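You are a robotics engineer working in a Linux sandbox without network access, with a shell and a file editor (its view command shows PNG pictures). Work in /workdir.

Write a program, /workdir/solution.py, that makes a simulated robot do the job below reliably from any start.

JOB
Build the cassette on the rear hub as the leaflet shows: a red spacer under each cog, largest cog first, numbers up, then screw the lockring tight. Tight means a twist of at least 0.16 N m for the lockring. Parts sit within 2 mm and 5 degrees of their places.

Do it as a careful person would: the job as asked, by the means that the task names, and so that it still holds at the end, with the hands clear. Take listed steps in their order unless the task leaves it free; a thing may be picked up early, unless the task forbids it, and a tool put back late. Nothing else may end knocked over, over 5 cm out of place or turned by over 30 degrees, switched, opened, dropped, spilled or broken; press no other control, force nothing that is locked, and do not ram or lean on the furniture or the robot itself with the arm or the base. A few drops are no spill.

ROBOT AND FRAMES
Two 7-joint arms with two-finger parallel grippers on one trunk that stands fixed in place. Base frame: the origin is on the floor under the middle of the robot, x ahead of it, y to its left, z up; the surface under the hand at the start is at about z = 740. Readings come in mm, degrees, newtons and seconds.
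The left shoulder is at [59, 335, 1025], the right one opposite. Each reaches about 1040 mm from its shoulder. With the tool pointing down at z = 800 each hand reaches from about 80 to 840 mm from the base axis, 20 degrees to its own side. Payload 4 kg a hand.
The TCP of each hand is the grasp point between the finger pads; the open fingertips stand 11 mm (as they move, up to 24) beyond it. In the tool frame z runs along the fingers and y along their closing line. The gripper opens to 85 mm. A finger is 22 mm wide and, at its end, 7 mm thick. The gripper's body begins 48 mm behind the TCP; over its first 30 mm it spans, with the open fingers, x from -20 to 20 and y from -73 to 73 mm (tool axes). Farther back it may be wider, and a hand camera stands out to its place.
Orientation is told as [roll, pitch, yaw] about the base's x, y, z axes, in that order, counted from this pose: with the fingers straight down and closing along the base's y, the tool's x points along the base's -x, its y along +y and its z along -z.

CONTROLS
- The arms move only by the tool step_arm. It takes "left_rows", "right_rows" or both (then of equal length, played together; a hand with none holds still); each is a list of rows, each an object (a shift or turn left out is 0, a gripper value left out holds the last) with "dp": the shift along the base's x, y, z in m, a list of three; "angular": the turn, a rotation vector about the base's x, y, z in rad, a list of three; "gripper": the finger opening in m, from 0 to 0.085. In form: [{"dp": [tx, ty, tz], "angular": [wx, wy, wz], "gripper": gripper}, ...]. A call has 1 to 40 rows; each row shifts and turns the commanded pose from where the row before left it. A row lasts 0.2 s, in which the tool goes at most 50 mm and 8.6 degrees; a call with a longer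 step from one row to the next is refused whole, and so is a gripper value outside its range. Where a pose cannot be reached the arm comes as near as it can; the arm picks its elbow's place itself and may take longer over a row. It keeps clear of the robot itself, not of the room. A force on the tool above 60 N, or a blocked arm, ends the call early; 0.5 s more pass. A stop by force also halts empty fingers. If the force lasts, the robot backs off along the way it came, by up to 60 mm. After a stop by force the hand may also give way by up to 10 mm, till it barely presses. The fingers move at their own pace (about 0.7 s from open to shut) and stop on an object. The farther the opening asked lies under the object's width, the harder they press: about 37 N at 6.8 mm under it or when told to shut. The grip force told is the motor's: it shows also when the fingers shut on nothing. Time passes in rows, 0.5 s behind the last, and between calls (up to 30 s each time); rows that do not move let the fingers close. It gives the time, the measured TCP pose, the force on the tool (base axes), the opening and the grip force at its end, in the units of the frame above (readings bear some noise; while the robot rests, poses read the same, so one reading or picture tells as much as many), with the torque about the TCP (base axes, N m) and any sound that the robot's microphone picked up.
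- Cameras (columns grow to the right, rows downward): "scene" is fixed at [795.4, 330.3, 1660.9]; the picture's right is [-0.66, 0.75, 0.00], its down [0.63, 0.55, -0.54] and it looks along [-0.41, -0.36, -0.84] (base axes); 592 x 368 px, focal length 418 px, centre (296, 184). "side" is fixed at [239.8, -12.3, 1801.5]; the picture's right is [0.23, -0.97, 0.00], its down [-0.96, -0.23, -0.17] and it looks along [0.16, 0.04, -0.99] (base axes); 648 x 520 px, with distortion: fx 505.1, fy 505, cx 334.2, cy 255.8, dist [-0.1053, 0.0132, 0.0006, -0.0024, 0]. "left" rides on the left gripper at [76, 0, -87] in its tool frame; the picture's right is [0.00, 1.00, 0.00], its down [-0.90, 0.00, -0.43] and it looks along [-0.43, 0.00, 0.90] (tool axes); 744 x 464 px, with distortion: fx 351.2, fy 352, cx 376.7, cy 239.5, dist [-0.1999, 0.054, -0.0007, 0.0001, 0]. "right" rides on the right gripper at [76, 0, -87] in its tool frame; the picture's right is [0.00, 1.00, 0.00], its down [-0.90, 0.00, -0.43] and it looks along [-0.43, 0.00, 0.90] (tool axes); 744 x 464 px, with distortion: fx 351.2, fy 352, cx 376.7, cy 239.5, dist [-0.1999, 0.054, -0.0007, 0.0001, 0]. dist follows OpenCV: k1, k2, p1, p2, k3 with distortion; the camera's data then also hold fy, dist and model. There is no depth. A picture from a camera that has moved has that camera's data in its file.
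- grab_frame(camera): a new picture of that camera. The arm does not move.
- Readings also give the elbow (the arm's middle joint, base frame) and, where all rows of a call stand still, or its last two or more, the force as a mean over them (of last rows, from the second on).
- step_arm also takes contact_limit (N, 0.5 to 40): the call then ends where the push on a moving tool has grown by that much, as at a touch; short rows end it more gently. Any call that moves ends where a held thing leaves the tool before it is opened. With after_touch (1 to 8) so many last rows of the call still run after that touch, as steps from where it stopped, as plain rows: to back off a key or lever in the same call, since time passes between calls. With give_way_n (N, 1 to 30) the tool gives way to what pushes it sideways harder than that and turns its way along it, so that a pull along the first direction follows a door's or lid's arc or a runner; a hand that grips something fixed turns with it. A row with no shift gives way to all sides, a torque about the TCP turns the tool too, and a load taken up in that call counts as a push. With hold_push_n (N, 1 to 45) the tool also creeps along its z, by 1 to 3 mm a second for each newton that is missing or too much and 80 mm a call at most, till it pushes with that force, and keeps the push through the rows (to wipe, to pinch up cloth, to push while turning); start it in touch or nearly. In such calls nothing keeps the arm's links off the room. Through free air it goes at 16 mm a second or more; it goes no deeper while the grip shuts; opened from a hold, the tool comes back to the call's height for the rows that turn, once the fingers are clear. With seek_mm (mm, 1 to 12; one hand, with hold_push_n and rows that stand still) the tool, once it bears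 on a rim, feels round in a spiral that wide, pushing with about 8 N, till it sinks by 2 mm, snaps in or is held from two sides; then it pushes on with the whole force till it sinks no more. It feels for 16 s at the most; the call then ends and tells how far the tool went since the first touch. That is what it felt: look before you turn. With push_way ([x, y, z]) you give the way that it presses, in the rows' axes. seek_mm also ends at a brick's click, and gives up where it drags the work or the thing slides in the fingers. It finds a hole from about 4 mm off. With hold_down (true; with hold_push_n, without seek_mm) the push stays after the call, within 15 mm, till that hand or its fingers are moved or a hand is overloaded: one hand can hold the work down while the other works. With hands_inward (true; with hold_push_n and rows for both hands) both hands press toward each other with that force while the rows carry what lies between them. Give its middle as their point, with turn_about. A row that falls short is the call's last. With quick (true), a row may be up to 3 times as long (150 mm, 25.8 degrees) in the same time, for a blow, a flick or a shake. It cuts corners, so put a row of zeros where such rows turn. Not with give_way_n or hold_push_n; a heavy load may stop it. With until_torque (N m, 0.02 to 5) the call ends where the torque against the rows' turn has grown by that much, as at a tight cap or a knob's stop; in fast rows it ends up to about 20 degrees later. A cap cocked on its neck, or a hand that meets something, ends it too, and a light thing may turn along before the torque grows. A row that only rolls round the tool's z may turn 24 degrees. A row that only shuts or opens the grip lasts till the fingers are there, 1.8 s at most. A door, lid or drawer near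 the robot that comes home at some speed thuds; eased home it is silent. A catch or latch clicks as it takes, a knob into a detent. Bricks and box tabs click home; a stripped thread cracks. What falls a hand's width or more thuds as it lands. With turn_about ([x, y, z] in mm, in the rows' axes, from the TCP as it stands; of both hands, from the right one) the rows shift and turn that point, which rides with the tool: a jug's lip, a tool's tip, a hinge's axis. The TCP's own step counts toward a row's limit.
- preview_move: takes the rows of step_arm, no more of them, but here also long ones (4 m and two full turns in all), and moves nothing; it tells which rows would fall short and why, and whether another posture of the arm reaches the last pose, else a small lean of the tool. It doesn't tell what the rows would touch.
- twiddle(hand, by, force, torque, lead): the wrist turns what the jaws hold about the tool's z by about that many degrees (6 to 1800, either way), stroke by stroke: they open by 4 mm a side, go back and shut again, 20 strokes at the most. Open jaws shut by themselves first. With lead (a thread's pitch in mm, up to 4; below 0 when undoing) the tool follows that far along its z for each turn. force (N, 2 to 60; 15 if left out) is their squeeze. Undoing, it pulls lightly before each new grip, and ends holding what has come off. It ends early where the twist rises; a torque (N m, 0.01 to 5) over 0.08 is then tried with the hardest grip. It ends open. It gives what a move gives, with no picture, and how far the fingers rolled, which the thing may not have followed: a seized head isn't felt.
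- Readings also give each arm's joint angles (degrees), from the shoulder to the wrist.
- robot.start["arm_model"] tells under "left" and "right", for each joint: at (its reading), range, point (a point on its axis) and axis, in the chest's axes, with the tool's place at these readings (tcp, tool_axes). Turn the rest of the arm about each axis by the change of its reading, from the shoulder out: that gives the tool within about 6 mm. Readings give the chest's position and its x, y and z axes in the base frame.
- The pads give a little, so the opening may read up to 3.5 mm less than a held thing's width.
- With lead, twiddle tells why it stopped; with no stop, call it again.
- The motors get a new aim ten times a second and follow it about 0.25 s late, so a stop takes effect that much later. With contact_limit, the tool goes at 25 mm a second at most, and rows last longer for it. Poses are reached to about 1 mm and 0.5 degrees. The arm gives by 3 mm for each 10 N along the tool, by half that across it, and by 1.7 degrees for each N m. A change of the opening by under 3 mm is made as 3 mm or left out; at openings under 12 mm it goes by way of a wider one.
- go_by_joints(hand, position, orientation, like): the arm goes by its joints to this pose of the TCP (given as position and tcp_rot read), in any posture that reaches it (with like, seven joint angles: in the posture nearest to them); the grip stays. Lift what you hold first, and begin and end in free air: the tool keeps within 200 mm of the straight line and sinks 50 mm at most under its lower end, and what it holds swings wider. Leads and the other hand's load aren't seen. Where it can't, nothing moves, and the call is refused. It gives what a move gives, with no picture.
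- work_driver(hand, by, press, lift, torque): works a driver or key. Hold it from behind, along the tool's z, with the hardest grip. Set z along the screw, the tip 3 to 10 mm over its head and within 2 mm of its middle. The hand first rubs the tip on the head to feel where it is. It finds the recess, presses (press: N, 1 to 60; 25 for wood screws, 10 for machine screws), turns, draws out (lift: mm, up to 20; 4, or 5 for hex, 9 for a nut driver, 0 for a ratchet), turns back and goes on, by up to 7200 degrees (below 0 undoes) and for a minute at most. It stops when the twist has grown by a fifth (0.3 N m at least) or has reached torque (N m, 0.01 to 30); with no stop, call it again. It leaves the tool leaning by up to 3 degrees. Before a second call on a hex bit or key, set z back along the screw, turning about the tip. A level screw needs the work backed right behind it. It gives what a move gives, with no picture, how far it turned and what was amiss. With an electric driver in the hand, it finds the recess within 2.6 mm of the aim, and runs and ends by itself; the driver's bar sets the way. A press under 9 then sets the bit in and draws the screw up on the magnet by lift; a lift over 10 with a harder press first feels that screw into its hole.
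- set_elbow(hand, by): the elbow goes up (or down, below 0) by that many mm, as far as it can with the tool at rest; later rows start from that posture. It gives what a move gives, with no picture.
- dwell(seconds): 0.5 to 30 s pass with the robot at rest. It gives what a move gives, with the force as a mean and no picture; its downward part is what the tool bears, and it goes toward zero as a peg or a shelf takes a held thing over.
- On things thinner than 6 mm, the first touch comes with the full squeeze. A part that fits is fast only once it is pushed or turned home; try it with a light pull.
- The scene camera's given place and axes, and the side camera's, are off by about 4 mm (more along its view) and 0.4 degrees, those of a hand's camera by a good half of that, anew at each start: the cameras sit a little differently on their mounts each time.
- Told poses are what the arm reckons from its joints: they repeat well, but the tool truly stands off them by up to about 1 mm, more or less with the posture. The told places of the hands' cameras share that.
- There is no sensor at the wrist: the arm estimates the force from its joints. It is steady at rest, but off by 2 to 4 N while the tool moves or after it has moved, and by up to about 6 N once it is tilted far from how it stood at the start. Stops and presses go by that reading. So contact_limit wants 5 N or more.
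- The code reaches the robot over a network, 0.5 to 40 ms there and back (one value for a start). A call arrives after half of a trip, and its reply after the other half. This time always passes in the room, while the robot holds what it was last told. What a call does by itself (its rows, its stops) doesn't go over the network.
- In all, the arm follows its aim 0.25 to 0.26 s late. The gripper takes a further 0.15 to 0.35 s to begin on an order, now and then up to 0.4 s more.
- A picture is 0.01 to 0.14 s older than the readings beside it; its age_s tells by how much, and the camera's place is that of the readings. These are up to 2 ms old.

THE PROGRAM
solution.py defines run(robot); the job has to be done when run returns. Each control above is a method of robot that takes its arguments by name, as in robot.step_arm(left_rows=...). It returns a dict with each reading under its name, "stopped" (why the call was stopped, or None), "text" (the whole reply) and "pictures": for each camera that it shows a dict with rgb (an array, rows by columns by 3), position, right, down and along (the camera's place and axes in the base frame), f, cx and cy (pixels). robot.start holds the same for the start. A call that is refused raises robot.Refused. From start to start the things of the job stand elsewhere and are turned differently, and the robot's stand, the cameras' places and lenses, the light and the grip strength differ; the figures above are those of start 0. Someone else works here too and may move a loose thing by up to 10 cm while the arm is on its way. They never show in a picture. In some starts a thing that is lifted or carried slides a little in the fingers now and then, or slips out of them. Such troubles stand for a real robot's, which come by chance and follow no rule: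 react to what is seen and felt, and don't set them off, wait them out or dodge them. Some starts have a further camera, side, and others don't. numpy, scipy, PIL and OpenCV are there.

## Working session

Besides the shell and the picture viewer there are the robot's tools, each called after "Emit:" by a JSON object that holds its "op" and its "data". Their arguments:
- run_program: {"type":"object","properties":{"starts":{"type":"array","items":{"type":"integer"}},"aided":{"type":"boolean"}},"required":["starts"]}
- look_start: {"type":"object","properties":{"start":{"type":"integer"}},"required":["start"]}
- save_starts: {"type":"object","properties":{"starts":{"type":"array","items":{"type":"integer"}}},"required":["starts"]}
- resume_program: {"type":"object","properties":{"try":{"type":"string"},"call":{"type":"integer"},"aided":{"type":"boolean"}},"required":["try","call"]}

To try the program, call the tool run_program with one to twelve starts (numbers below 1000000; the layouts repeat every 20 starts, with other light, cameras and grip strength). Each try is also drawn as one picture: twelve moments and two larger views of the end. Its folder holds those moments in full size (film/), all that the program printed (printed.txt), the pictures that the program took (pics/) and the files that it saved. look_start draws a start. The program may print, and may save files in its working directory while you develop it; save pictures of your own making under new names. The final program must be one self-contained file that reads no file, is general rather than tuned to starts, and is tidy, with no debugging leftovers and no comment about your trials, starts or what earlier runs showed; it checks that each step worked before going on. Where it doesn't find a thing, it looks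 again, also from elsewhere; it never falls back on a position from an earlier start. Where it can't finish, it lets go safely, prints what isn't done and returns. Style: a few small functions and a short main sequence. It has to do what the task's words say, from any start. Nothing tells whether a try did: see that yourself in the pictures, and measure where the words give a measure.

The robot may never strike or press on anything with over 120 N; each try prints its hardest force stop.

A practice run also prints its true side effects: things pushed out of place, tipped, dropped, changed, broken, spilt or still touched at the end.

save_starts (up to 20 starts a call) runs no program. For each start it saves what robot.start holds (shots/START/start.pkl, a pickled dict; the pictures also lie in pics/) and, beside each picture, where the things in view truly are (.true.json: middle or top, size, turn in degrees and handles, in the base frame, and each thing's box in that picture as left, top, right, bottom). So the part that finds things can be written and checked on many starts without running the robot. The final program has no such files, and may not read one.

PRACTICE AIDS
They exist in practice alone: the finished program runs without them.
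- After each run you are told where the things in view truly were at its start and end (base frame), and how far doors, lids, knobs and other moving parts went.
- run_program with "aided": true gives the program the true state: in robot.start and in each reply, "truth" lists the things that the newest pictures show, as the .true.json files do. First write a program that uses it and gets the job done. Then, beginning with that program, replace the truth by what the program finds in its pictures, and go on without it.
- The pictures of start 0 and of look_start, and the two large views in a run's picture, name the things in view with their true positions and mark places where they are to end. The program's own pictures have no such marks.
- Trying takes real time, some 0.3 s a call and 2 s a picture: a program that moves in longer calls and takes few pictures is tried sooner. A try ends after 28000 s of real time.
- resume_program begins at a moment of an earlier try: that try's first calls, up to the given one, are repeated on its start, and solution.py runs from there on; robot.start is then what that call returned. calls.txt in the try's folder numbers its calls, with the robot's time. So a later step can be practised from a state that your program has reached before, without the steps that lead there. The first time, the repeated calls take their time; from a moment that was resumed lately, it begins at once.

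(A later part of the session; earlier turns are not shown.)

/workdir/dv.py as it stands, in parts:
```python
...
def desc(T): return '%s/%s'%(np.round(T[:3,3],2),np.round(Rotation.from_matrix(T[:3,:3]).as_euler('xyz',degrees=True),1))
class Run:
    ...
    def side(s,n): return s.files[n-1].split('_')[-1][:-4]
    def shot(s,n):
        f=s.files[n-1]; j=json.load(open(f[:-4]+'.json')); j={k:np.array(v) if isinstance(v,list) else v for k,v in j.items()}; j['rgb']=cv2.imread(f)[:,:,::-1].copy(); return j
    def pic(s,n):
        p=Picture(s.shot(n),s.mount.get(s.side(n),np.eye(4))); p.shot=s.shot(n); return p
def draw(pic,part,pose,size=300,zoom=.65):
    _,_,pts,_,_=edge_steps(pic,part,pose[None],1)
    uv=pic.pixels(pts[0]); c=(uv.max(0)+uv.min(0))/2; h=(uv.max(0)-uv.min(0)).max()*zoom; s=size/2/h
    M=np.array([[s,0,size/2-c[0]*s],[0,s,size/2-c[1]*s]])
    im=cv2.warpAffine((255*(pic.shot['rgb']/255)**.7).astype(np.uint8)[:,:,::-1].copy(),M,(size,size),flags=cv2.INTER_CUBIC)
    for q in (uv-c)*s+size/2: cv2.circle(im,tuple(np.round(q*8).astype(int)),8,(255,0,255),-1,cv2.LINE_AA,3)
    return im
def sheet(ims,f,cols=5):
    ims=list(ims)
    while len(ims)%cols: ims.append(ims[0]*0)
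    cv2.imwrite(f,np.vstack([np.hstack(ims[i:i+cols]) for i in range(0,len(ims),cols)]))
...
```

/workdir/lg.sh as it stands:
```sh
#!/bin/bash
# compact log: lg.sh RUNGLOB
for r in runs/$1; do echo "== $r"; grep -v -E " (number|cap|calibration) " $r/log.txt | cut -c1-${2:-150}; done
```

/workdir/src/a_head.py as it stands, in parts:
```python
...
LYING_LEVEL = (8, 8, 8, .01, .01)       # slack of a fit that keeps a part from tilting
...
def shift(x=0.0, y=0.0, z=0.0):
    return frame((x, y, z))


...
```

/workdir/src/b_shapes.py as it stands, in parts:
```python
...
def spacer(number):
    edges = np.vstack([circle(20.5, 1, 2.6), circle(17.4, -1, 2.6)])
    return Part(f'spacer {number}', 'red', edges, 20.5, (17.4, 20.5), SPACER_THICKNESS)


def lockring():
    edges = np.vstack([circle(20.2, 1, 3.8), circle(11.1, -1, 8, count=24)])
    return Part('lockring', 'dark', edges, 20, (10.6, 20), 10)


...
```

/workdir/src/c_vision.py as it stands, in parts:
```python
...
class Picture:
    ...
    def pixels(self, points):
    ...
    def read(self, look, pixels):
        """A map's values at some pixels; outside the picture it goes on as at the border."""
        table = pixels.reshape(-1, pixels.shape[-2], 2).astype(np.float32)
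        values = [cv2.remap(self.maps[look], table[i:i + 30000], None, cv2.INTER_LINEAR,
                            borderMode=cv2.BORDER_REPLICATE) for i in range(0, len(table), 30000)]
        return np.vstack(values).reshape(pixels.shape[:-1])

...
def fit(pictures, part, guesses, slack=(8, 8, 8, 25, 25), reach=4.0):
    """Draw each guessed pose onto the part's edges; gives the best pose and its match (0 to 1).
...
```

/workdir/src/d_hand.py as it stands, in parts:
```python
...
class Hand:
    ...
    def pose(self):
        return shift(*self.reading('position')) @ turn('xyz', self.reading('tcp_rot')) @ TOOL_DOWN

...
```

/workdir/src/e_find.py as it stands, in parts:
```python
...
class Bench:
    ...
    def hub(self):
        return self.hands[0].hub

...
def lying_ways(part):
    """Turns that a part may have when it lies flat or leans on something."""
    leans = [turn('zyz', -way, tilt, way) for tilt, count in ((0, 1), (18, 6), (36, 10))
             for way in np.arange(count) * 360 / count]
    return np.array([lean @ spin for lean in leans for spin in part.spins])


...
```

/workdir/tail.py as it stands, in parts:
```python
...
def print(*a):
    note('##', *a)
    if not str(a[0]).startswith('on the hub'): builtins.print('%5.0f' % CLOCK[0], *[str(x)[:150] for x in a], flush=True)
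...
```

```bash
cd /workdir && cat > crop.py <<'E'
# crop.py RUN n n n ... [-h half] : crops round the hub's top
exec(open('dv.py').read())
R=Run(sys.argv[1]); ims=[]
for n in map(int,sys.argv[2:]):
    p=R.pic(n); hub=R.hub[R.side(n)][:3,3]+[0,0,-6]; c=p.pixels(hub); h=45*p.focal[0]/np.linalg.norm(hub-p.pose[:3,3]); s=200/h
    im=cv2.warpAffine((255*(p.shot['rgb']/255)**.7).astype(np.uint8)[:,:,::-1].copy(),np.array([[s,0,200-c[0]*s],[0,s,200-c[1]*s]]),(400,400),flags=cv2.INTER_CUBIC)
    cv2.putText(im,'p%d'%n,(5,20),0,.7,(0,255,255),2); ims.append(im)
sheet(ims,'v/a.png',4)
E
python crop.py 042_start121 82 83 84 85 86 88 109 110;  ./lg.sh 042_start131 110 | sed -n '/plan spacer 7/,/p86/p'
```

```text
  542 p64 plan spacer 7 across right [278.4, -311.4, 770.0]/[-2.0, 18.5, -39.2] cost 8.21 room 3.47
  547 p66 examine spacer 7 [274.7, -305.6, 758.9]/[-9.4, -2.8, 1.9] 0.96 [0.9575538039207458, 0.97328120470047
  547 p66 plan spacer 7 across right [278.7, -305.2, 773.0]/[-8.1, 14.0, -20.7] cost 8.29 room 1.79
  558 p66 picked [278.4, -305.6, 772.2]/[-8.3, 13.9, -20.7] 40.7 [0.9, -0.8, 3.0]
  566 p67 load [-0.0, -0.1, -0.8]/[9.6, 2.8, -1.7] 1.0
  568 p68 load [-0.1, -0.1, 0.7]/[-0.1, 0.9, 2.0] 1.0
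  571 p68 aim [-0.0, -0.8, -1.5]/[-0.2, 0.4, -0.1]
  572 p68 depth -1.31 [-0.2, -0.1, 2.2]
  572 p69 load [0.0, 0.2, 0.0]/[1.0, 0.0, -2.1] 1.0
  572 p69 seen -1.33 [0.2, 0.0, -2.1]/[0.7, -0.2, -2.2]
  590 p69 sought None
  590 p69 depth -0.5 [2.8, -0.9, 9.7]
  590 p70 load [0.3, 0.0, -0.2]/[1.5, 3.5, 2.4] 1.0
  590 p70 seen -0.34 [-0.3, 0.5, -3.0]/[2.6, 2.8, -0.5]
  592 p70 aim [0.3, 0.2, -1.9]/[-0.2, -0.2, 0.1]
  594 p70 depth -0.8 [-0.4, 0.0, 0.6]
  594 p71 load [0.1, -0.1, 0.0]/[0.4, 3.3, 4.3] 0.99
  594 p71 seen -0.83 [0.9, 0.1, -2.6]/[0.3, 2.9, 4.2]
  611 p71 sought None
  611 p71 depth 0.09 [2.3, 0.6, 10.2]
  611 p72 load [0.3, -0.3, -0.2]/[2.1, 2.7, 4.5] 0.85
  611 p72 seen 0.28 [-0.0, 0.2, -3.7]/[3.2, 5.3, 7.5]
  615 p72 aim [-0.2, 0.0, -2.4]/[-0.0, -0.2, -0.4]
  616 p72 depth 0.18 [-1.2, 1.6, 2.1]
  616 p73 load [-0.2, 0.4, 2.0]/[8.3, -1.8, -0.1] 0.98
  616 p73 seen -1.84 [0.0, -0.1, -1.5]/[8.3, -2.1, 0.0]
  634 p73 sought None
  634 p73 depth -0.59 [3.4, 2.9, 10.0]
  634 p74 load [0.1, -0.2, -0.1]/[0.3, 0.2, 11.0] 0.9
  634 p74 seen -0.45 [-1.3, -0.9, -2.9]/[9.2, -5.3, 8.6]
  638 p74 aim [-0.8, 2.1, 0.9]/[0.5, -0.1, 0.3]
  640 p74 depth -4.53 [-0.1, 0.9, 2.5]
  640 p75 load [-0.5, 0.0, -0.1]/[0.1, 0.3, -8.6] 1.0
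  640 p75 seen -4.48 [-1.7, 2.6, 1.1]/[0.2, 0.4, -8.4]
  657 p75 sought None
  657 p75 depth -3.68 [-2.8, 0.1, 10.1]
  657 p76 load [0.1, 0.2, 0.3]/[-0.2, -0.3, -4.0] 0.99
  657 p76 seen -3.94 [-1.1, 3.0, 0.6]/[0.1, 0.3, -10.8]
  660 p76 aim [1.3, 0.4, 0.3]/[0.2, -0.7, 0.1]
  662 p76 depth -4.21 [-0.4, 0.4, 2.2]
  662 p77 load [0.2, 0.4, 0.5]/[0.6, 1.3, -8.8] 0.96
  662 p77 seen -4.71 [1.6, 1.0, 1.3]/[1.0, 0.7, -8.7]
  673 p77 ## spacer 7: it slipped out of the fingers
  676 p78 seated [0.0, 0.0, 0.0]/[1.7, 0.4, -0.0] 0.08
  681 p79 found spacer 7 [431.9, -93.7, 888.0]/[-8.6, 14.4, 8.2] 0.94
  681 p79 plan spacer 7 across left [432.6, -92.6, 900.9]/[-2.9, 6.5, 29.4] cost 14.43 room -2.12
  684 p81 examine spacer 7 [431.9, -93.4, 888.9]/[-12.3, 13.7, -0.4] 0.92 [0.9003583788871765, 0.9380807876586
  684 p81 plan spacer 7 across left [431.2, -93.9, 901.9]/[-0.3, -1.7, 41.1] cost 7.77 room 0.43
  692 p81 picked [431.5, -93.4, 902.2]/[-0.8, -1.7, 40.9] 40.7 [-0.3, -1.5, 1.1]
  697 p82 load [-0.6, -0.6, 0.2]/[1.8, -0.9, 0.3] 0.71
  700 p82 aim [-0.1, -0.3, -2.4]/[-0.1, 0.3, -0.2]
  702 p82 depth 0.23 [0.2, -0.6, 2.8]
  702 p83 load [-0.0, 0.3, 0.1]/[-2.6, 3.5, -0.4] 0.81
  702 p83 seen 0.11 [0.0, -0.0, -3.5]/[-2.4, 3.5, -0.7]
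  720 p83 sought None
  720 p83 depth 0.8 [-0.2, 2.4, 10.8]
  720 p84 load [-0.0, 0.0, 1.0]/[0.3, 0.5, 0.5] 0.69
  720 p84 seen -0.18 [-0.3, -1.0, -3.2]/[-2.0, 3.8, -1.1]
  722 p84 aim [0.8, -0.1, -1.8]/[0.0, 0.1, 0.2]
  724 p84 depth -1.67 [-0.7, -1.0, 3.6]
  724 p85 load [-0.6, -0.3, -0.1]/[-2.2, 0.8, 0.3] 0.71
  724 p85 seen -1.58 [0.4, 0.3, -1.8]/[-2.6, 0.6, 0.1]
  742 p85 sought None
  742 p85 depth -1.09 [2.1, 0.0, 8.1]
  742 p86 load [0.5, 0.3, -0.4]/[-0.5, 1.9, 0.4] 0.66
 1007 p112 plan spacer 7 across right [427.2, -99.2, 896.3]/[6.1, -1.9, -40.1] cost 17.26 room -3.15
 1010 p114 examine spacer 7 [426.0, -99.7, 887.6]/[10.6, 5.9, -4.6] 0.89 [0.9976518750190735, 0.79122591018676
 1010 p114 plan spacer 7 across right [426.1, -99.9, 900.6]/[0.1, 2.1, -65.2] cost 9.18 room -0.85
 1018 p114 picked [425.0, -99.9, 901.7]/[0.1, 2.0, -65.1] 40.7 [-1.9, 0.6, 2.9]
 1023 p115 load [-0.1, -0.1, 0.8]/[0.7, -0.3, 0.4] 0.98
 1026 p115 aim [-0.0, 0.3, -1.2]/[-0.1, -0.1, -0.2]
 1028 p115 depth 1.09 [-2.2, 3.5, 2.6]
 1028 p116 load [0.4, -0.7, -0.7]/[3.0, 1.8, -0.3] 0.81
 1028 p116 seen 1.76 [-0.6, 0.8, -5.1]/[3.5, 1.9, -0.3]
 1028 p116 down 1.76 [-0.6, 0.8, -5.1]/[3.5, 1.9, -0.3]
 1034 p117 seated [-0.0, -0.2, 5.3]/[6.5, 3.0, 0.2] 0.82
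 1042 p117 pressed -11.98 [-1.9, 1.1, 4.8]
 1046 p118 seated [-0.4, 0.1, 1.0]/[0.1, -2.2, -0.0] 0.71
 1046 p118 ## on the hub: spacer 7
 1046 p118 plan 13T cog across right [361.6, -200.7, 775.0]/[-0.6, -0.6, 0.1] cost 2.55 room 6.44
 1050 p120 examine 13T cog [362.3, -202.4, 763.2]/[-0.0, 0.0, -0.1] 0.98 [1.0, 0.9643428325653076]
 1050 p120 plan 13T cog across right [362.3, -202.4, 774.4]/[-0.0, 0.0, -0.1] cost 2.46 room 4.91
 1056 p120 picked [362.4, -202.5, 775.0]/[0.3, 0.1, 0.2] 56.8 [0.8, 1.1, 1.6]
 1064 p121 load [1.0, 0.3, 1.2]/[3.8, -3.3, -0.1] 0.76
 1067 p122 load [-0.6, -0.2, 0.6]/[0.2, 1.7, -0.0] 0.82
 1069 p122 aim [-0.4, 0.7, -3.5]/[-0.0, -0.5, 0.2]
 1072 p122 depth 0.24 [-2.6, 0.7, 1.3]
 1072 p123 load [0.4, 0.2, -0.2]/[-0.5, 2.3, -0.3] 0.81
 1072 p123 seen 0.39 [0.8, 0.4, -4.6]/[-0.4, 2.1, -0.2]
 1089 p123 sought None
 1089 p123 depth 1.0 [-0.9, 1.8, 9.3]
 1089 p124 load [0.1, 0.0, 0.1]/[-0.3, 2.0, -0.0] 0.79
 1089 p124 seen 0.95 [0.1, 0.6, -5.2]/[-0.3, 4.2, -1.5]
 1092 p124 aim [0.4, 0.3, -2.9]/[-0.1, 0.2, 0.0]
 1094 p124 depth 0.39 [-1.6, 1.9, 3.0]
 1094 p125 load [-0.5, 0.3, 0.7]/[-0.1, 4.1, 0.1] 0.81
 1094 p125 seen -0.33 [0.2, 0.6, -3.9]/[-0.1, 4.0, -0.0]
 1110 p125 sought stopped in row 2 (right hand): it sank and bears again, or is held from two sides; the comma
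 1110 p125 depth 0.06 [-0.8, 1.0, 2.6]
 1110 p126 load [0.3, -0.1, -0.1]/[0.1, 0.5, 0.1] 0.73
 1110 p126 seen 0.13 [-0.3, 0.4, -4.3]/[0.6, 3.9, -1.7]
 1113 p126 aim [0.1, 1.0, -2.6]/[0.1, -0.4, -0.3]
 1115 p126 depth -0.87 [-0.7, 2.1, 0.2]
 1115 p127 load [-0.5, -0.2, 0.2]/[-0.0, 0.2, 0.1] 0.83
 1115 p127 seen -1.04 [-0.1, 1.0, -3.2]/[0.1, 0.0, -0.2]
 1133 p127 sought None
 1133 p127 depth -0.04 [-0.5, 3.5, 8.5]
 1133 p128 load [0.7, -0.1, -0.3]/[0.0, 0.2, -0.1] 0.83
 1133 p128 seen 0.24 [0.2, -0.3, -4.4]/[1.8, 0.4, -1.4]
 1135 p128 aim [0.2, 0.1, -2.6]/[-0.1, -0.2, 0.1]
 1138 p128 depth -0.68 [0.3, 2.9, 2.2]
 1138 p129 load [0.2, 0.1, -0.2]/[0.1, -0.1, -0.0] 0.85
 1138 p129 seen -0.45 [-0.2, 0.6, -3.8]/[0.2, -0.3, 0.1]
 1155 p129 sought None
 1155 p129 depth 0.34 [3.1, 2.5, 7.5]
 1155 p130 load [-1.1, 0.2, 0.8]/[-0.3, -0.3, -0.0] 0.8
 1155 p130 seen -0.5 [-1.4, 0.2, -3.7]/[0.8, -0.8, 0.1]
 1157 p130 aim [-1.0, -2.5, -2.9]/[0.0, 0.3, -0.4]
 1159 p130 depth -1.28 [-1.6, 0.9, 2.3]
 1159 p131 load [1.0, -0.1, -0.8]/[0.2, 0.0, 0.0] 0.86
 1159 p131 seen -0.47 [-0.2, -2.7, -3.7]/[0.3, 0.3, 0.1]
 1177 p131 sought None
 1177 p131 depth 0.11 [-1.2, -2.1, 12.0]
 1177 p132 load [-0.0, 0.4, 0.7]/[0.4, 0.2, 0.1] 0.83
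 1177 p132 seen -0.6 [-1.2, -1.8, -3.6]/[0.6, -0.1, -0.8]
 1179 p132 aim [0.8, -1.3, -3.2]/[-0.2, -0.2, -0.3]
 1182 p132 depth -0.9 [-0.3, 0.9, 3.6]
 1182 p133 load [-0.4, -0.5, 0.3]/[-0.2, -0.0, -0.1] 0.85
 1182 p133 seen -1.19 [0.5, -1.9, -3.0]/[-0.2, -0.1, -0.3]
 1199 p133 sought None
 1199 p133 depth -0.7 [1.6, -0.5, 9.4]
 1199 p134 load [0.4, -0.1, 0.1]/[0.1, 0.2, 0.0] 0.88
 1199 p134 seen -0.85 [-2.8, -2.4, -3.4]/[0.4, -0.2, -0.9]
 1202 p134 aim [1.5, -1.7, -3.2]/[-0.2, 0.4, -0.3]
 1204 p134 depth -1.25 [0.0, -1.3, 2.5]
 1204 p135 load [-0.5, 0.2, 0.4]/[-0.1, -0.1, -0.0] 0.78
 1204 p135 seen -1.61 [1.1, -1.8, -2.6]/[-0.2, -0.3, -0.1]
 1221 p135 sought None
 1221 p135 depth -1.32 [-3.6, 0.0, 10.1]
 1221 p136 load [0.3, 0.0, -0.7]/[0.0, 0.6, 0.0] 0.86
 1221 p136 seen -0.66 [2.3, -1.7, -3.5]/[0.1, 0.0, -0.8]
 1225 p136 aim [1.0, -1.2, -3.3]/[-0.2, -0.1, -0.3]
 1226 p136 depth -0.87 [-0.9, 0.2, 2.4]
 1226 p137 load [-0.1, -0.2, 0.6]/[-0.1, -0.1, -0.0] 0.79
 1226 p137 seen -1.45 [0.9, -1.6, -2.8]/[-0.3, -0.2, -0.5]
 1244 p137 sought None
 1244 p137 depth -1.15 [0.1, -4.4, 9.4]
 1244 p138 load [-0.3, 0.1, -0.1]/[0.0, 0.5, 0.0] 0.84
 1244 p138 seen -1.02 [-0.1, -1.6, -3.2]/[0.1, -0.0, -0.5]
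 1247 p138 aim [-0.5, -0.7, -3.1]/[-0.2, -0.0, -0.1]
 1249 p138 depth -1.52 [-0.6, -1.8, 4.1]
 1249 p139 load [0.2, 0.0, -0.0]/[0.2, 0.3, -0.0] 0.84
 1249 p139 seen -1.5 [-0.3, -1.5, -2.7]/[0.0, 0.0, -0.2]
 1266 p139 sought None
 1266 p139 depth -0.8 [-1.1, -0.8, 8.8]
 1266 p140 load [0.1, -0.2, 0.0]/[-0.0, -0.3, -0.1] 0.84
 1266 p140 seen -0.83 [-2.7, -2.2, -3.4]/[0.2, -0.5, -0.2]
 1269 p140 aim [-2.1, -1.5, -3.0]/[-0.4, 0.2, 0.2]
 1272 p140 depth -1.52 [-1.6, -0.4, 3.3]
 1272 p141 load [0.1, 0.2, -0.3]/[0.1, -0.0, 0.1] 0.83
 1272 p141 seen -1.25 [-1.7, -1.6, -3.0]/[-0.0, -0.1, 0.1]
 1289 p141 sought None
 1289 p141 depth -0.54 [-3.8, -1.3, 9.0]
 1289 p142 load [0.0, -0.2, 0.2]/[0.0, -0.2, 0.1] 0.85
 1289 p142 seen -0.78 [-1.2, -1.8, -3.4]/[0.4, 0.0, -0.6]
 1291 p142 aim [-0.7, -1.6, -2.5]/[-0.4, -0.3, 0.1]
 1293 p142 depth -1.29 [-1.7, -3.2, 4.5]
 1293 p143 load [-0.2, -0.0, -0.2]/[-0.1, -0.0, -0.1] 0.83
 1293 p143 seen -1.12 [-0.9, -1.6, -3.1]/[-0.2, -0.1, 0.1]
 1311 p143 sought None
 1311 p143 depth -0.62 [-0.2, -1.4, 9.9]
 1311 p144 load [0.3, -0.1, -0.1]/[-0.2, -0.3, 0.1] 0.88
 1311 p144 seen -0.47 [-3.2, -2.1, -3.7]/[0.2, -0.4, 0.6]
 1314 p144 aim [0.5, -2.1, -2.6]/[-0.2, -0.3, -0.3]
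 1316 p144 depth -1.06 [-1.4, 1.3, 1.9]
 1316 p145 load [-0.1, 0.2, -0.0]/[0.2, 0.4, 0.0] 0.86
 1316 p145 seen -1.06 [0.4, -1.9, -3.1]/[0.4, 0.4, 0.1]
 1333 p145 sought None
 1333 p145 depth -0.47 [0.5, 0.4, 9.0]
 1333 p146 load [-0.3, -0.0, 0.2]/[0.0, -0.1, -0.0] 0.87
 1333 p146 seen -0.7 [-1.1, -2.5, -3.5]/[1.0, -0.0, -1.2]
 1336 p146 aim [1.0, -2.0, -3.1]/[-0.1, 0.1, -0.0]
 1338 p146 depth -1.3 [-2.0, -1.5, 2.6]
 1338 p147 load [-0.3, 0.2, 0.2]/[-0.0, -0.0, 0.2] 0.79
 1338 p147 seen -1.5 [1.0, -1.8, -2.7]/[-0.1, 0.0, 0.1]
 1356 p147 sought None
 1356 p147 depth -0.92 [0.8, 2.5, 8.8]
 1356 p148 load [0.3, 0.3, -0.0]/[-0.0, 0.4, -0.1] 0.82
 1356 p148 seen -0.93 [1.1, -1.7, -3.3]/[0.6, -0.2, -1.3]
 1356 p148 down -0.93 [1.1, -1.7, -3.3]/[0.6, -0.2, -1.3]
 1361 p149 seated [0.2, -0.3, 3.1]/[2.0, 4.8, 2.4] 0.29
 1367 p149 pressed -3.38 [-0.6, 0.2, 2.5]
 1371 p150 seated None 0.25
 1382 p152 found 13T cog [427.8, -102.2, 890.6]/[12.3, 9.6, -2.0] 0.94
 1382 p152 plan 13T cog across right [428.5, -102.9, 901.8]/[-1.1, 5.5, -58.4] cost 5.45 room 2.05
 1388 p154 examine 13T cog [428.2, -102.2, 889.8]/[12.9, 10.5, -1.8] 0.6 [0.525751531124115, 0.667320251464843
 1388 p154 plan 13T cog across right [429.0, -103.0, 901.0]/[-1.4, 6.5, -58.3] cost 5.8 room 1.02
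 1394 p154 picked [428.5, -103.4, 901.4]/[-1.6, 6.6, -58.2] 56.8 [-2.0, 0.6, 1.8]
 1401 p155 load [1.4, -1.9, -0.1]/[2.7, -1.6, -2.0] 0.83
 1403 p156 load [0.1, 0.2, 0.8]/[0.0, 0.2, -0.0] 0.85
 1406 p156 aim [0.8, -0.2, -2.8]/[0.3, -0.1, 0.4]
 1408 p156 depth -0.04 [-0.1, 1.5, 2.5]
 1408 p157 load [0.1, 0.0, 0.4]/[2.0, 2.6, 0.0] 0.9
 1408 p157 seen -0.44 [0.3, 0.3, -3.8]/[2.1, 2.5, 0.2]
 1426 p157 sought None
 1426 p157 depth 0.63 [-0.7, 5.4, 6.9]
 1426 p158 load [0.4, -0.8, -0.9]/[0.4, 0.5, -0.1] 0.82
 1426 p158 seen 1.62 [-0.5, 0.2, -5.8]/[3.0, 2.0, -1.3]
 1426 p158 down 1.62 [-0.5, 0.2, -5.8]/[3.0, 2.0, -1.3]
 1432 p159 seated [-0.5, -0.1, 0.7]/[0.7, -1.2, -1.0] 0.86
 1432 p159 ## on the hub: 13T cog
 1436 p159 plan spacer 8 across left [274.2, 107.9, 772.6]/[1.3, 0.7, -0.2] cost 3.41 room 3.61
 1440 p161 examine spacer 8 [274.7, 107.6, 757.8]/[-0.0, -0.0, -0.1] 1.0 [0.9952666163444519, 0.99844121932983
 1440 p161 plan spacer 8 across left [274.7, 107.6, 773.7]/[0.0, -0.0, -20.1] cost 3.63 room 3.12
 1450 p161 picked [273.8, 107.5, 773.7]/[-0.1, -0.2, -20.2] 40.7 [0.1, -0.2, 0.3]
 1458 p162 load [-0.5, 0.4, 1.1]/[-0.4, 0.7, -0.3] 0.87
 1461 p162 aim [-0.4, -0.0, -2.1]/[0.3, -0.1, 0.0]
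 1463 p162 depth 1.02 [0.0, -0.5, 1.2]
 1463 p163 load [1.2, -0.3, -1.6]/[0.0, -1.3, 0.1] 0.89
 1463 p163 seen 2.65 [0.7, -0.4, -6.0]/[-0.0, -1.3, 0.1]
 1463 p163 down 2.65 [0.7, -0.4, -6.0]/[-0.0, -1.3, 0.1]
 1468 p164 seated [0.3, -0.0, 0.2]/[-0.1, 2.4, 0.1] 0.83
 1468 p164 ## on the hub: spacer 8
 1471 p164 plan 12T cog across right [358.2, -296.7, 776.1]/[-0.7, -0.9, -29.9] cost 2.49 room 4.41
 1476 p166 examine 12T cog [358.4, -297.3, 763.4]/[0.0, 0.0, -0.1] 0.98 [0.9837080836296082, 0.956916511058807
 1476 p166 plan 12T cog across right [358.4, -297.3, 777.8]/[-0.0, 0.0, -30.1] cost 2.42 room 4.17
 1482 p166 picked [358.9, -297.5, 778.7]/[-0.3, 0.1, -30.1] 52.9 [-1.9, 0.9, 0.8]
 1490 p167 load [0.4, 0.5, -0.7]/[-0.7, -1.4, 0.2] 0.87
 1493 p167 aim [0.3, 0.0, -2.6]/[-0.2, -0.2, 0.2]
 1495 p167 depth 0.17 [-1.3, -0.5, 10.5]
 1495 p168 load [0.1, -0.1, -0.1]/[-0.8, 1.0, -0.3] 0.85
 1495 p168 seen 0.24 [0.6, 0.5, -4.4]/[-1.0, 1.1, -0.6]
 1512 p168 sought None
 1512 p168 depth 2.34 [0.8, -2.1, 7.1]
 1512 p169 load [0.4, 0.2, 0.2]/[-1.5, -0.4, -0.2] 0.83
 1512 p169 seen 2.09 [-0.6, 0.4, -6.3]/[-2.0, -0.1, 0.1]
 1512 p169 down 2.09 [-0.6, 0.4, -6.3]/[-2.0, -0.1, 0.1]
 1518 p170 seated [-0.1, 0.5, -0.4]/[0.1, -0.1, 0.5] 0.84
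 1518 p170 ## on the hub: 12T cog
 1518 p170 plan lockring across right [440.3, -7.9, 769.4]/[1.7, -9.8, -79.4] cost 6.18 room 4.92
 1524 p172 examine lockring [443.3, -11.0, 754.5]/[0.0, -0.0, 0.9] 0.85 [0.8702764511108398, 0.814530074596405
 1524 p172 plan lockring across right [443.7, -8.2, 768.6]/[-0.0, -10.0, -99.1] cost 5.93 room 10.68
 1534 p172 picked [443.8, -8.8, 769.7]/[0.0, -10.0, -99.4] 40.0 [-0.2, 0.3, 2.0]
 1539 p173 load [0.7, -0.1, 0.2]/[-0.1, -0.6, 0.1] 0.81
 1546 p173 aim [0.0, -0.3, 5.9]/[-0.2, 0.2, 0.1]
 1548 p173 down -0.28 [-0.2, -0.1, 4.3]/[-0.2, 0.2, 0.1]
 1555 p174 seated [0.1, -0.1, -0.0]/[0.8, 0.3, -0.0] 0.71
 1555 p174 ## on the hub: lockring
 1603 p174 twiddle None [425.1, -100.1, 911.7]/[0.3, 0.2, 31.9] 58.4
 1651 p174 twiddle None [425.1, -100.1, 912.1]/[0.1, -0.4, 32.6] 58.4
 1694 p174 twiddle the twist at the wrist rose to the torque asked for [425.3, -99.8, 912.0]/[0.3, -0.1, 71.2]
 1712 p174 twists [0.13, 0.19, 0.21, 0.16, 0.04, 0.18]
 1730 p174 twiddle the twist at the wrist rose to the torque asked for [425.6, -99.8, 912.5]/[-0.2, 0.2, -156.
 1742 p174 twists [0.17, 0.31, 0.34, 0.31, 0.32, 0.25]
 1752 p174 pressed 0.66 [-0.4, 1.0, 1.7]
 1755 p174 ## The cassette is built and the lockring is tight.
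```

View /workdir/v/a.png

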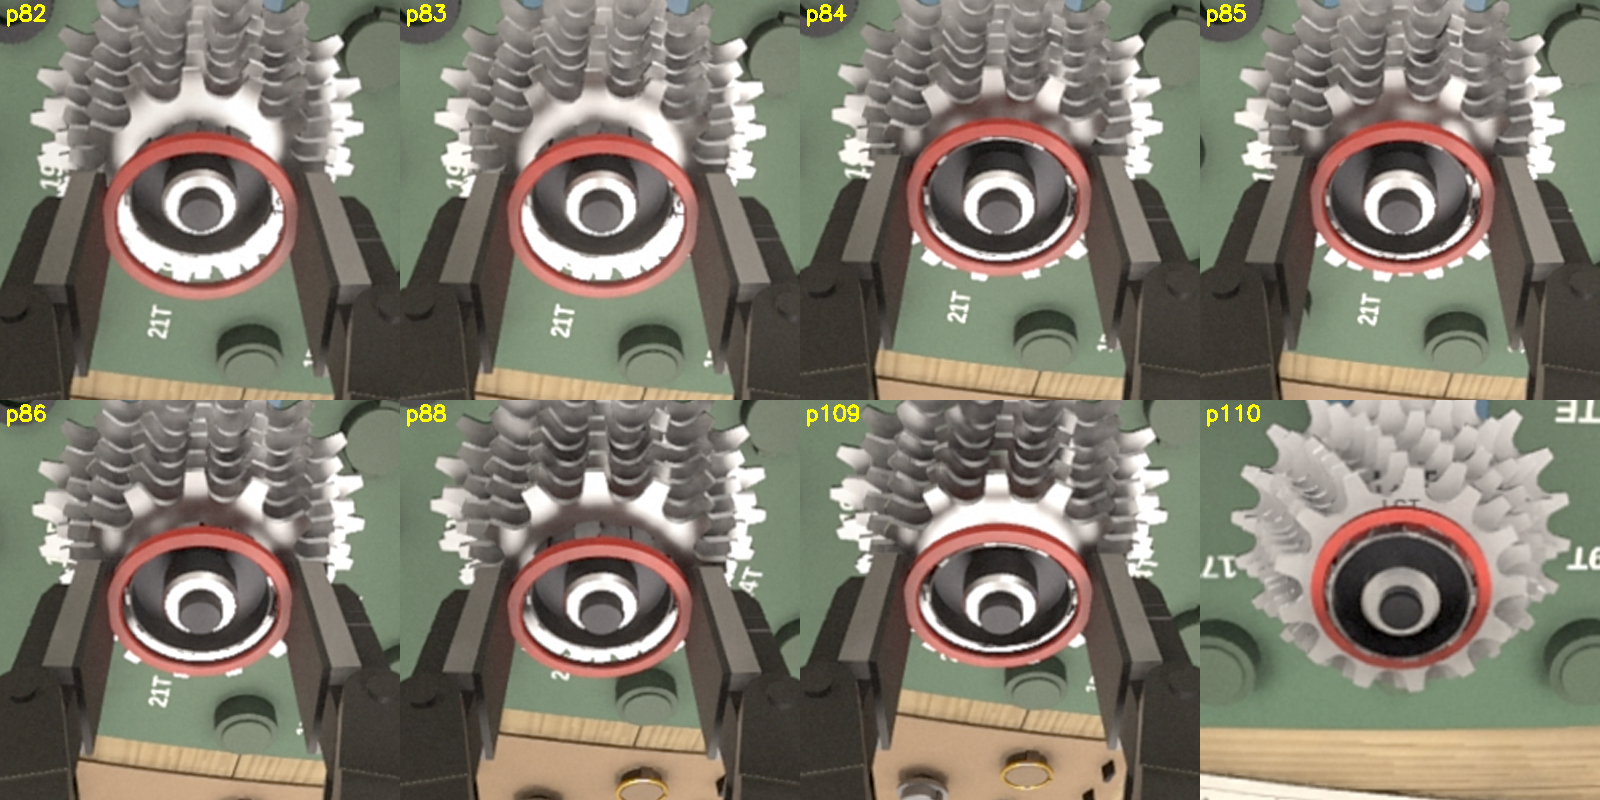

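```bash
cd /workdir && ls runs/041_start113 | head -20; grep -n -E "^ *[0-9]+" runs/041_start113/calls.txt | awk '$0 ~ /66[0-9]\./' | cut -c1-260; ./lg.sh 042_start134 130 | sed -n '/plan lockring/,$p'
```

```text
calls.txt
film
film.png
log.txt
pics
printed.txt
solution.py
484:484 661.2 s step_arm
485:485 663.9 s step_arm
486:486 665.1 s step_arm
487:487 666.8 s step_arm
488:488 667.9 s step_arm
489:489 669.5 s step_arm
  648 p82 plan lockring across right [568.3, -8.4, 772.1]/[5.0, 16.0, -55.8] cost 47.24 room -2.84
  653 p84 examine lockring [561.0, -4.1, 753.9]/[-9.1, -2.9, 5.9] 0.88 [0.867163360118866, 0.883055567741394]
  653 p84 plan lockring across right [564.7, -5.1, 771.8]/[5.2, -11.9, 144.2] cost 14.32 room -0.55
  668 p84 picked [564.8, -3.4, 770.6]/[4.9, -12.0, 144.5] 40.0 [-1.8, 2.4, 1.3]
  673 p85 load [0.5, 2.2, -0.1]/[9.3, 2.9, -0.9] 0.63
  676 p86 load [-1.6, 0.4, -1.6]/[1.4, 0.7, 0.0] 0.74
  678 p87 load [0.4, 0.0, 0.5]/[-0.8, 0.8, -0.0] 0.83
  684 p87 aim [-0.4, 0.0, 6.0]/[0.2, -0.2, 0.2]
  686 p87 down 2.37 [0.8, 0.3, 1.6]/[0.0, -0.1, -0.1]
  697 p88 seated [0.2, -0.3, 3.2]/[-4.2, -1.7, 0.2] 0.54
  703 p88 pressed 4.07 [-0.4, -1.1, 0.9]
  706 p89 seated [0.2, -0.2, 3.3]/[-4.2, -0.9, 0.2] 0.57
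  780 p100 found lockring [395.2, 81.0, 757.0]/[-9.6, 12.5, -3.1] 0.55
  780 p100 plan lockring across left [398.4, 83.2, 772.6]/[6.3, 14.4, 58.7] cost 6.19 room 1.23
  785 p102 examine lockring [392.6, 77.4, 754.8]/[-3.1, -17.4, -0.4] 0.16 [0.11721282452344894, 0.21014302968978882]
  785 p102 ## lockring: it is not where it was seen
  789 p103 seated [0.2, -0.4, 3.1]/[-3.7, -1.3, 0.2] 0.58
  795 p103 pressed 4.26 [0.2, 0.1, 1.6]
  799 p104 seated [0.2, -0.5, 3.0]/[-4.9, -1.3, 0.3] 0.54
  801 p105 found lockring [482.1, -4.2, 891.8]/[-2.5, -3.8, 1.7] 0.8
  801 p105 plan lockring across left [481.1, -3.6, 906.1]/[-3.7, -2.7, 21.7] cost 20.7 room -4.39
  804 p107 examine lockring [478.1, -1.4, 896.9]/[-7.6, -4.0, 1.5] 0.73 [0.8158279061317444, 0.6476123332977295]
  804 p107 plan lockring across left [478.5, -1.9, 911.3]/[0.4, -1.4, 121.2] cost 7.38 room 0.39
  813 p107 picked [478.5, -2.1, 911.3]/[0.7, -1.5, 120.8] 40.0 [-0.4, 0.2, -0.2]
  817 p108 load [0.6, -0.3, 1.4]/[8.0, 3.6, 0.3] 0.73
  820 p109 load [0.4, -0.3, 0.8]/[0.2, -0.2, -0.8] 0.78
  826 p109 aim [-0.1, -0.0, 5.3]/[0.1, 0.0, -0.3]
  828 p109 down 0.5 [0.2, 0.1, 3.5]/[-0.4, -0.1, 0.1]
  836 p110 seated [0.1, -0.1, -0.3]/[0.3, -0.3, 0.0] 0.7
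  836 p110 ## on the hub: lockring
  882 p110 twiddle None [475.3, -0.7, 913.0]/[0.4, -0.0, -39.1] 58.8
  930 p110 twiddle None [475.5, -0.6, 912.6]/[-0.4, -0.5, -39.0] 60.0
  979 p110 twiddle None [475.2, -0.1, 912.3]/[-0.3, -0.3, -38.9] 58.8
 1034 p110 twiddle None [474.9, -0.3, 913.5]/[-0.2, -0.2, -38.6] 58.8
 1088 p110 twiddle None [474.6, -0.9, 913.2]/[-0.0, -0.3, -38.6] 58.8
 1140 p110 twiddle the grip shut on nothing [477.0, -1.3, 918.9]/[0.3, 0.3, 121.0] 0.0
 1154 p110 twists [0.3, 0.35, 0.33, 0.29, 0.25, 0.42]
 1163 p110 pressed -0.44 [-1.3, 0.1, 2.1]
 1165 p110 ## The cassette is built and the lockring is tight.
```

```bash
cd /workdir && python crop.py 042_start131 68 69 83 118 122 123 126 130 148 149 157 158; ./lg.sh 042_start122 110 | grep -B12 -A3 "p79 sought"; ./lg.sh 042_start122 110 | grep -A8 "p104 sought"; ./lg.sh 042_start122 110 | grep -B9 -A12 "p110 sought"
```

```text
  640 p74 down 5.17 [0.6, -0.2, -9.4]/[-0.1, -0.4, -0.1]
  645 p75 seated [-0.1, -0.2, 0.3]/[0.4, -1.1, 0.2] 0.82
  645 p75 ## on the hub: 13T cog
  648 p75 plan spacer 8 across right [471.8, -155.9, 773.3]/[-0.8, -11.2, -20.1] cost 5.56 room 3.61
  652 p77 examine spacer 8 [474.3, -157.3, 756.7]/[-0.0, -0.0, -0.2] 0.99 [0.9741290211677551, 0.9407212138175
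  652 p77 plan spacer 8 across right [471.0, -157.3, 773.6]/[-0.0, -10.0, -0.2] cost 5.5 room 3.54
  662 p77 picked [471.0, -157.1, 773.5]/[0.1, -9.7, -0.4] 41.0 [-0.7, 2.3, 1.9]
  670 p78 load [-1.8, -0.4, 1.8]/[0.2, -0.3, 0.0] 0.77
  673 p78 aim [0.3, 0.1, -1.8]/[-0.0, 0.4, 0.0]
  676 p78 depth -0.33 [-0.1, -0.4, 2.6]
  676 p79 load [0.7, 0.5, 0.2]/[-0.0, 2.5, -0.0] 0.76
  676 p79 seen -0.57 [1.1, 0.5, -2.8]/[-0.0, 2.8, 0.0]
  693 p79 sought None
  693 p79 depth -0.7 [1.7, 0.9, 8.9]
  693 p80 load [-0.4, -0.2, 0.4]/[-0.4, 0.9, -0.1] 0.79
  693 p80 seen -1.06 [0.0, 0.5, -2.3]/[-0.2, 2.9, -0.7]
  980 p107 examine 12T cog [558.2, -148.2, 761.8]/[0.0, -0.0, 0.2] 0.98 [0.99765944480896, 0.9672919511795044]
  980 p107 plan 12T cog across right [555.3, -148.2, 777.3]/[0.0, -10.0, 0.2] cost 5.37 room 3.64
  986 p107 picked [555.0, -148.6, 776.9]/[-0.3, -9.8, 0.2] 52.6 [1.1, 2.4, 0.6]
  994 p108 load [0.0, -1.0, -0.0]/[-0.0, -1.3, -0.2] 0.66
  996 p109 load [-0.0, -0.1, -0.0]/[0.1, 0.4, 0.0] 0.75
  999 p109 aim [0.4, 0.1, -2.8]/[-0.2, 0.1, 0.1]
 1001 p109 depth 0.87 [-0.3, -0.2, 5.7]
 1001 p110 load [0.3, 0.2, -0.1]/[-0.2, -0.2, -0.1] 0.8
 1001 p110 seen 0.97 [-0.1, 0.8, -5.2]/[-0.2, -0.6, -0.5]
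 1018 p110 sought None
 1018 p110 depth 1.46 [-5.6, -5.0, 9.8]
 1018 p111 load [-0.6, -0.1, 0.4]/[0.3, -5.2, 0.1] 0.7
 1018 p111 seen 1.07 [-3.7, 0.6, -5.3]/[0.1, -6.0, 2.7]
 1022 p111 aim [0.2, 0.7, -3.4]/[-0.1, -0.2, -0.1]
 1024 p111 depth 1.19 [-0.5, -0.1, 4.9]
 1024 p112 load [0.5, -0.2, -0.1]/[-0.5, 0.7, -0.0] 0.77
 1024 p112 seen 1.28 [2.0, 0.0, -5.5]/[-0.5, 1.2, -0.2]
 1041 p112 sought None
 1041 p112 depth 1.97 [-0.3, 2.6, 8.1]
 1041 p113 load [-0.4, 0.4, 0.3]/[-0.2, 2.8, -0.1] 0.79
 1041 p113 seen 1.67 [0.7, 0.4, -5.9]/[-0.3, 3.3, 0.3]
 1041 p113 down 1.67 [0.7, 0.4, -5.9]/[-0.3, 3.3, 0.3]
```

View /workdir/v/a.png

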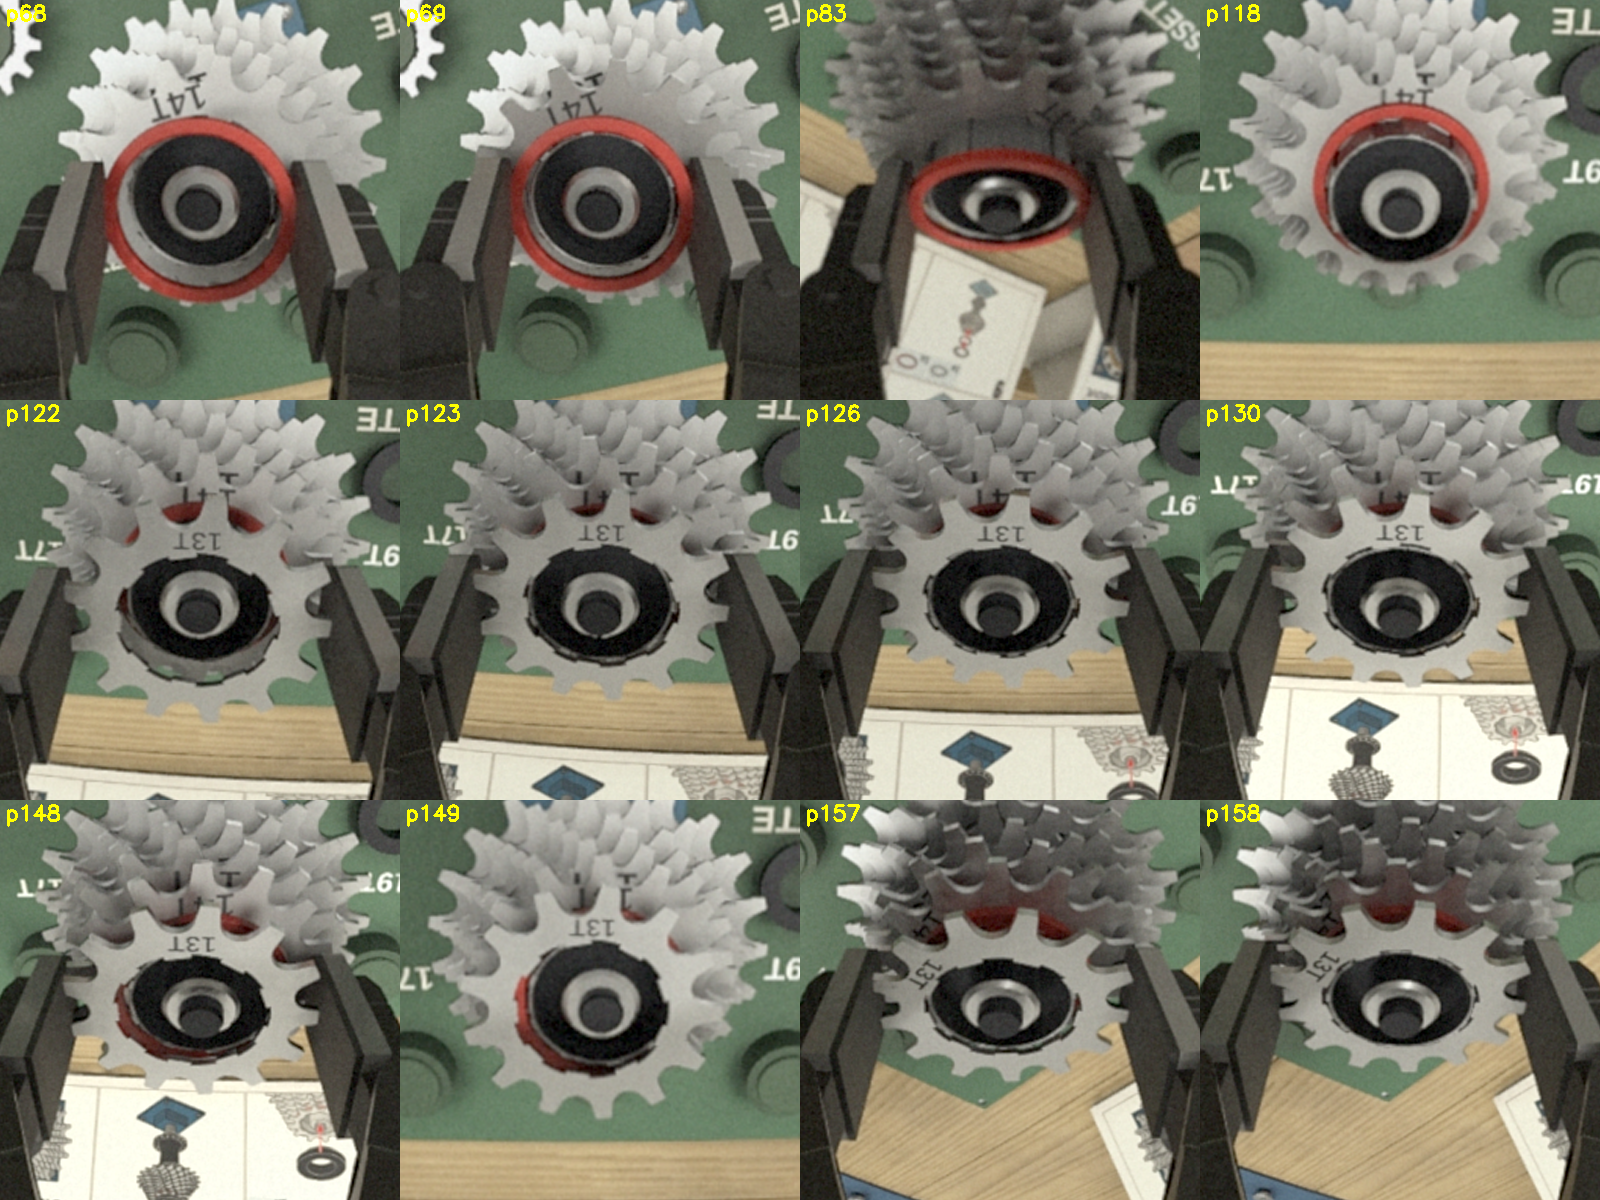

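```bash
cd /workdir && cat > t15.py <<'E'
exec(open('dv.py').read())
ims=[]
for name,ns,T,L in (('042_start131',(65,66),shift(274.7,-305.6,758),spacer(1)),('042_start131',(80,81),shift(431.9,-93.4,888.9),spacer(1)),('042_start131',(113,114),shift(426,-99.7,887.6),spacer(1)),('042_start134',(83,84),shift(561,-4,754),lockring()),('042_start134',(106,107),shift(478,-1.4,897),lockring()),('041_start113',(92,93),shift(742,-98.4,757.8),lockring())):
    R=Run(name); P=[R.pic(n) for n in ns]
    pose,m=fit(P,L,[T,*T@lying_ways(L)],reach=5); print(name,desc(pose),m)
    ims+=[draw(p,L,pose) for p in P]
    pose,m=fit(P,L,shift(*pose[:3,3]),LYING_LEVEL); print('   level',desc(pose),m)
    ims+=[draw(p,L,pose) for p in P]
sheet(ims,'v/a.png',4)
E
python t15.py; awk '$2>=834 && $2<=884' runs/042_start134/calls.txt
```

```text
042_start131 [ 274.46 -305.68  758.9 ]/[-9.2 -7.   2.9] 0.9663491
   level [ 274.87 -306.18  758.97]/[-0.  0. -0.] 0.8942865
042_start131 [431.87 -93.46 888.92]/[-12.3  13.7  -0.4] 0.9215195
   level [430.85 -94.36 885.03]/[-0.  0. -0.] 0.6769767
042_start131 [426.03 -99.69 887.68]/[ 9.8  6.  -4.6] 0.8981401
   level [425.86 -99.19 887.95]/[0. 0. 0.] 0.70614314
042_start134 [560.96  -4.07 754.08]/[-9.  -2.7  5.7] 0.87605095
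   level [561.01  -4.31 755.92]/[-0.  0.  0.] 0.83517635
042_start134 [478.12  -1.63 896.96]/[-2.5 -4.6 -1.8] 0.7363492
   level [478.37  -1.78 897.54]/[ 0. -0.  0.] 0.7362265
041_start113 [742.38 -98.34 759.64]/[2.4 5.  1. ] 0.92197686
   level [742.12 -98.3  758.89]/[ 0. -0.  0.] 0.90306747
610 835.8 s step_arm
611 835.8 s grab_frame
612 840.4 s step_arm
613 841.3 s step_arm
614 843.4 s step_arm
615 881.6 s twiddle
616 882.5 s step_arm
```

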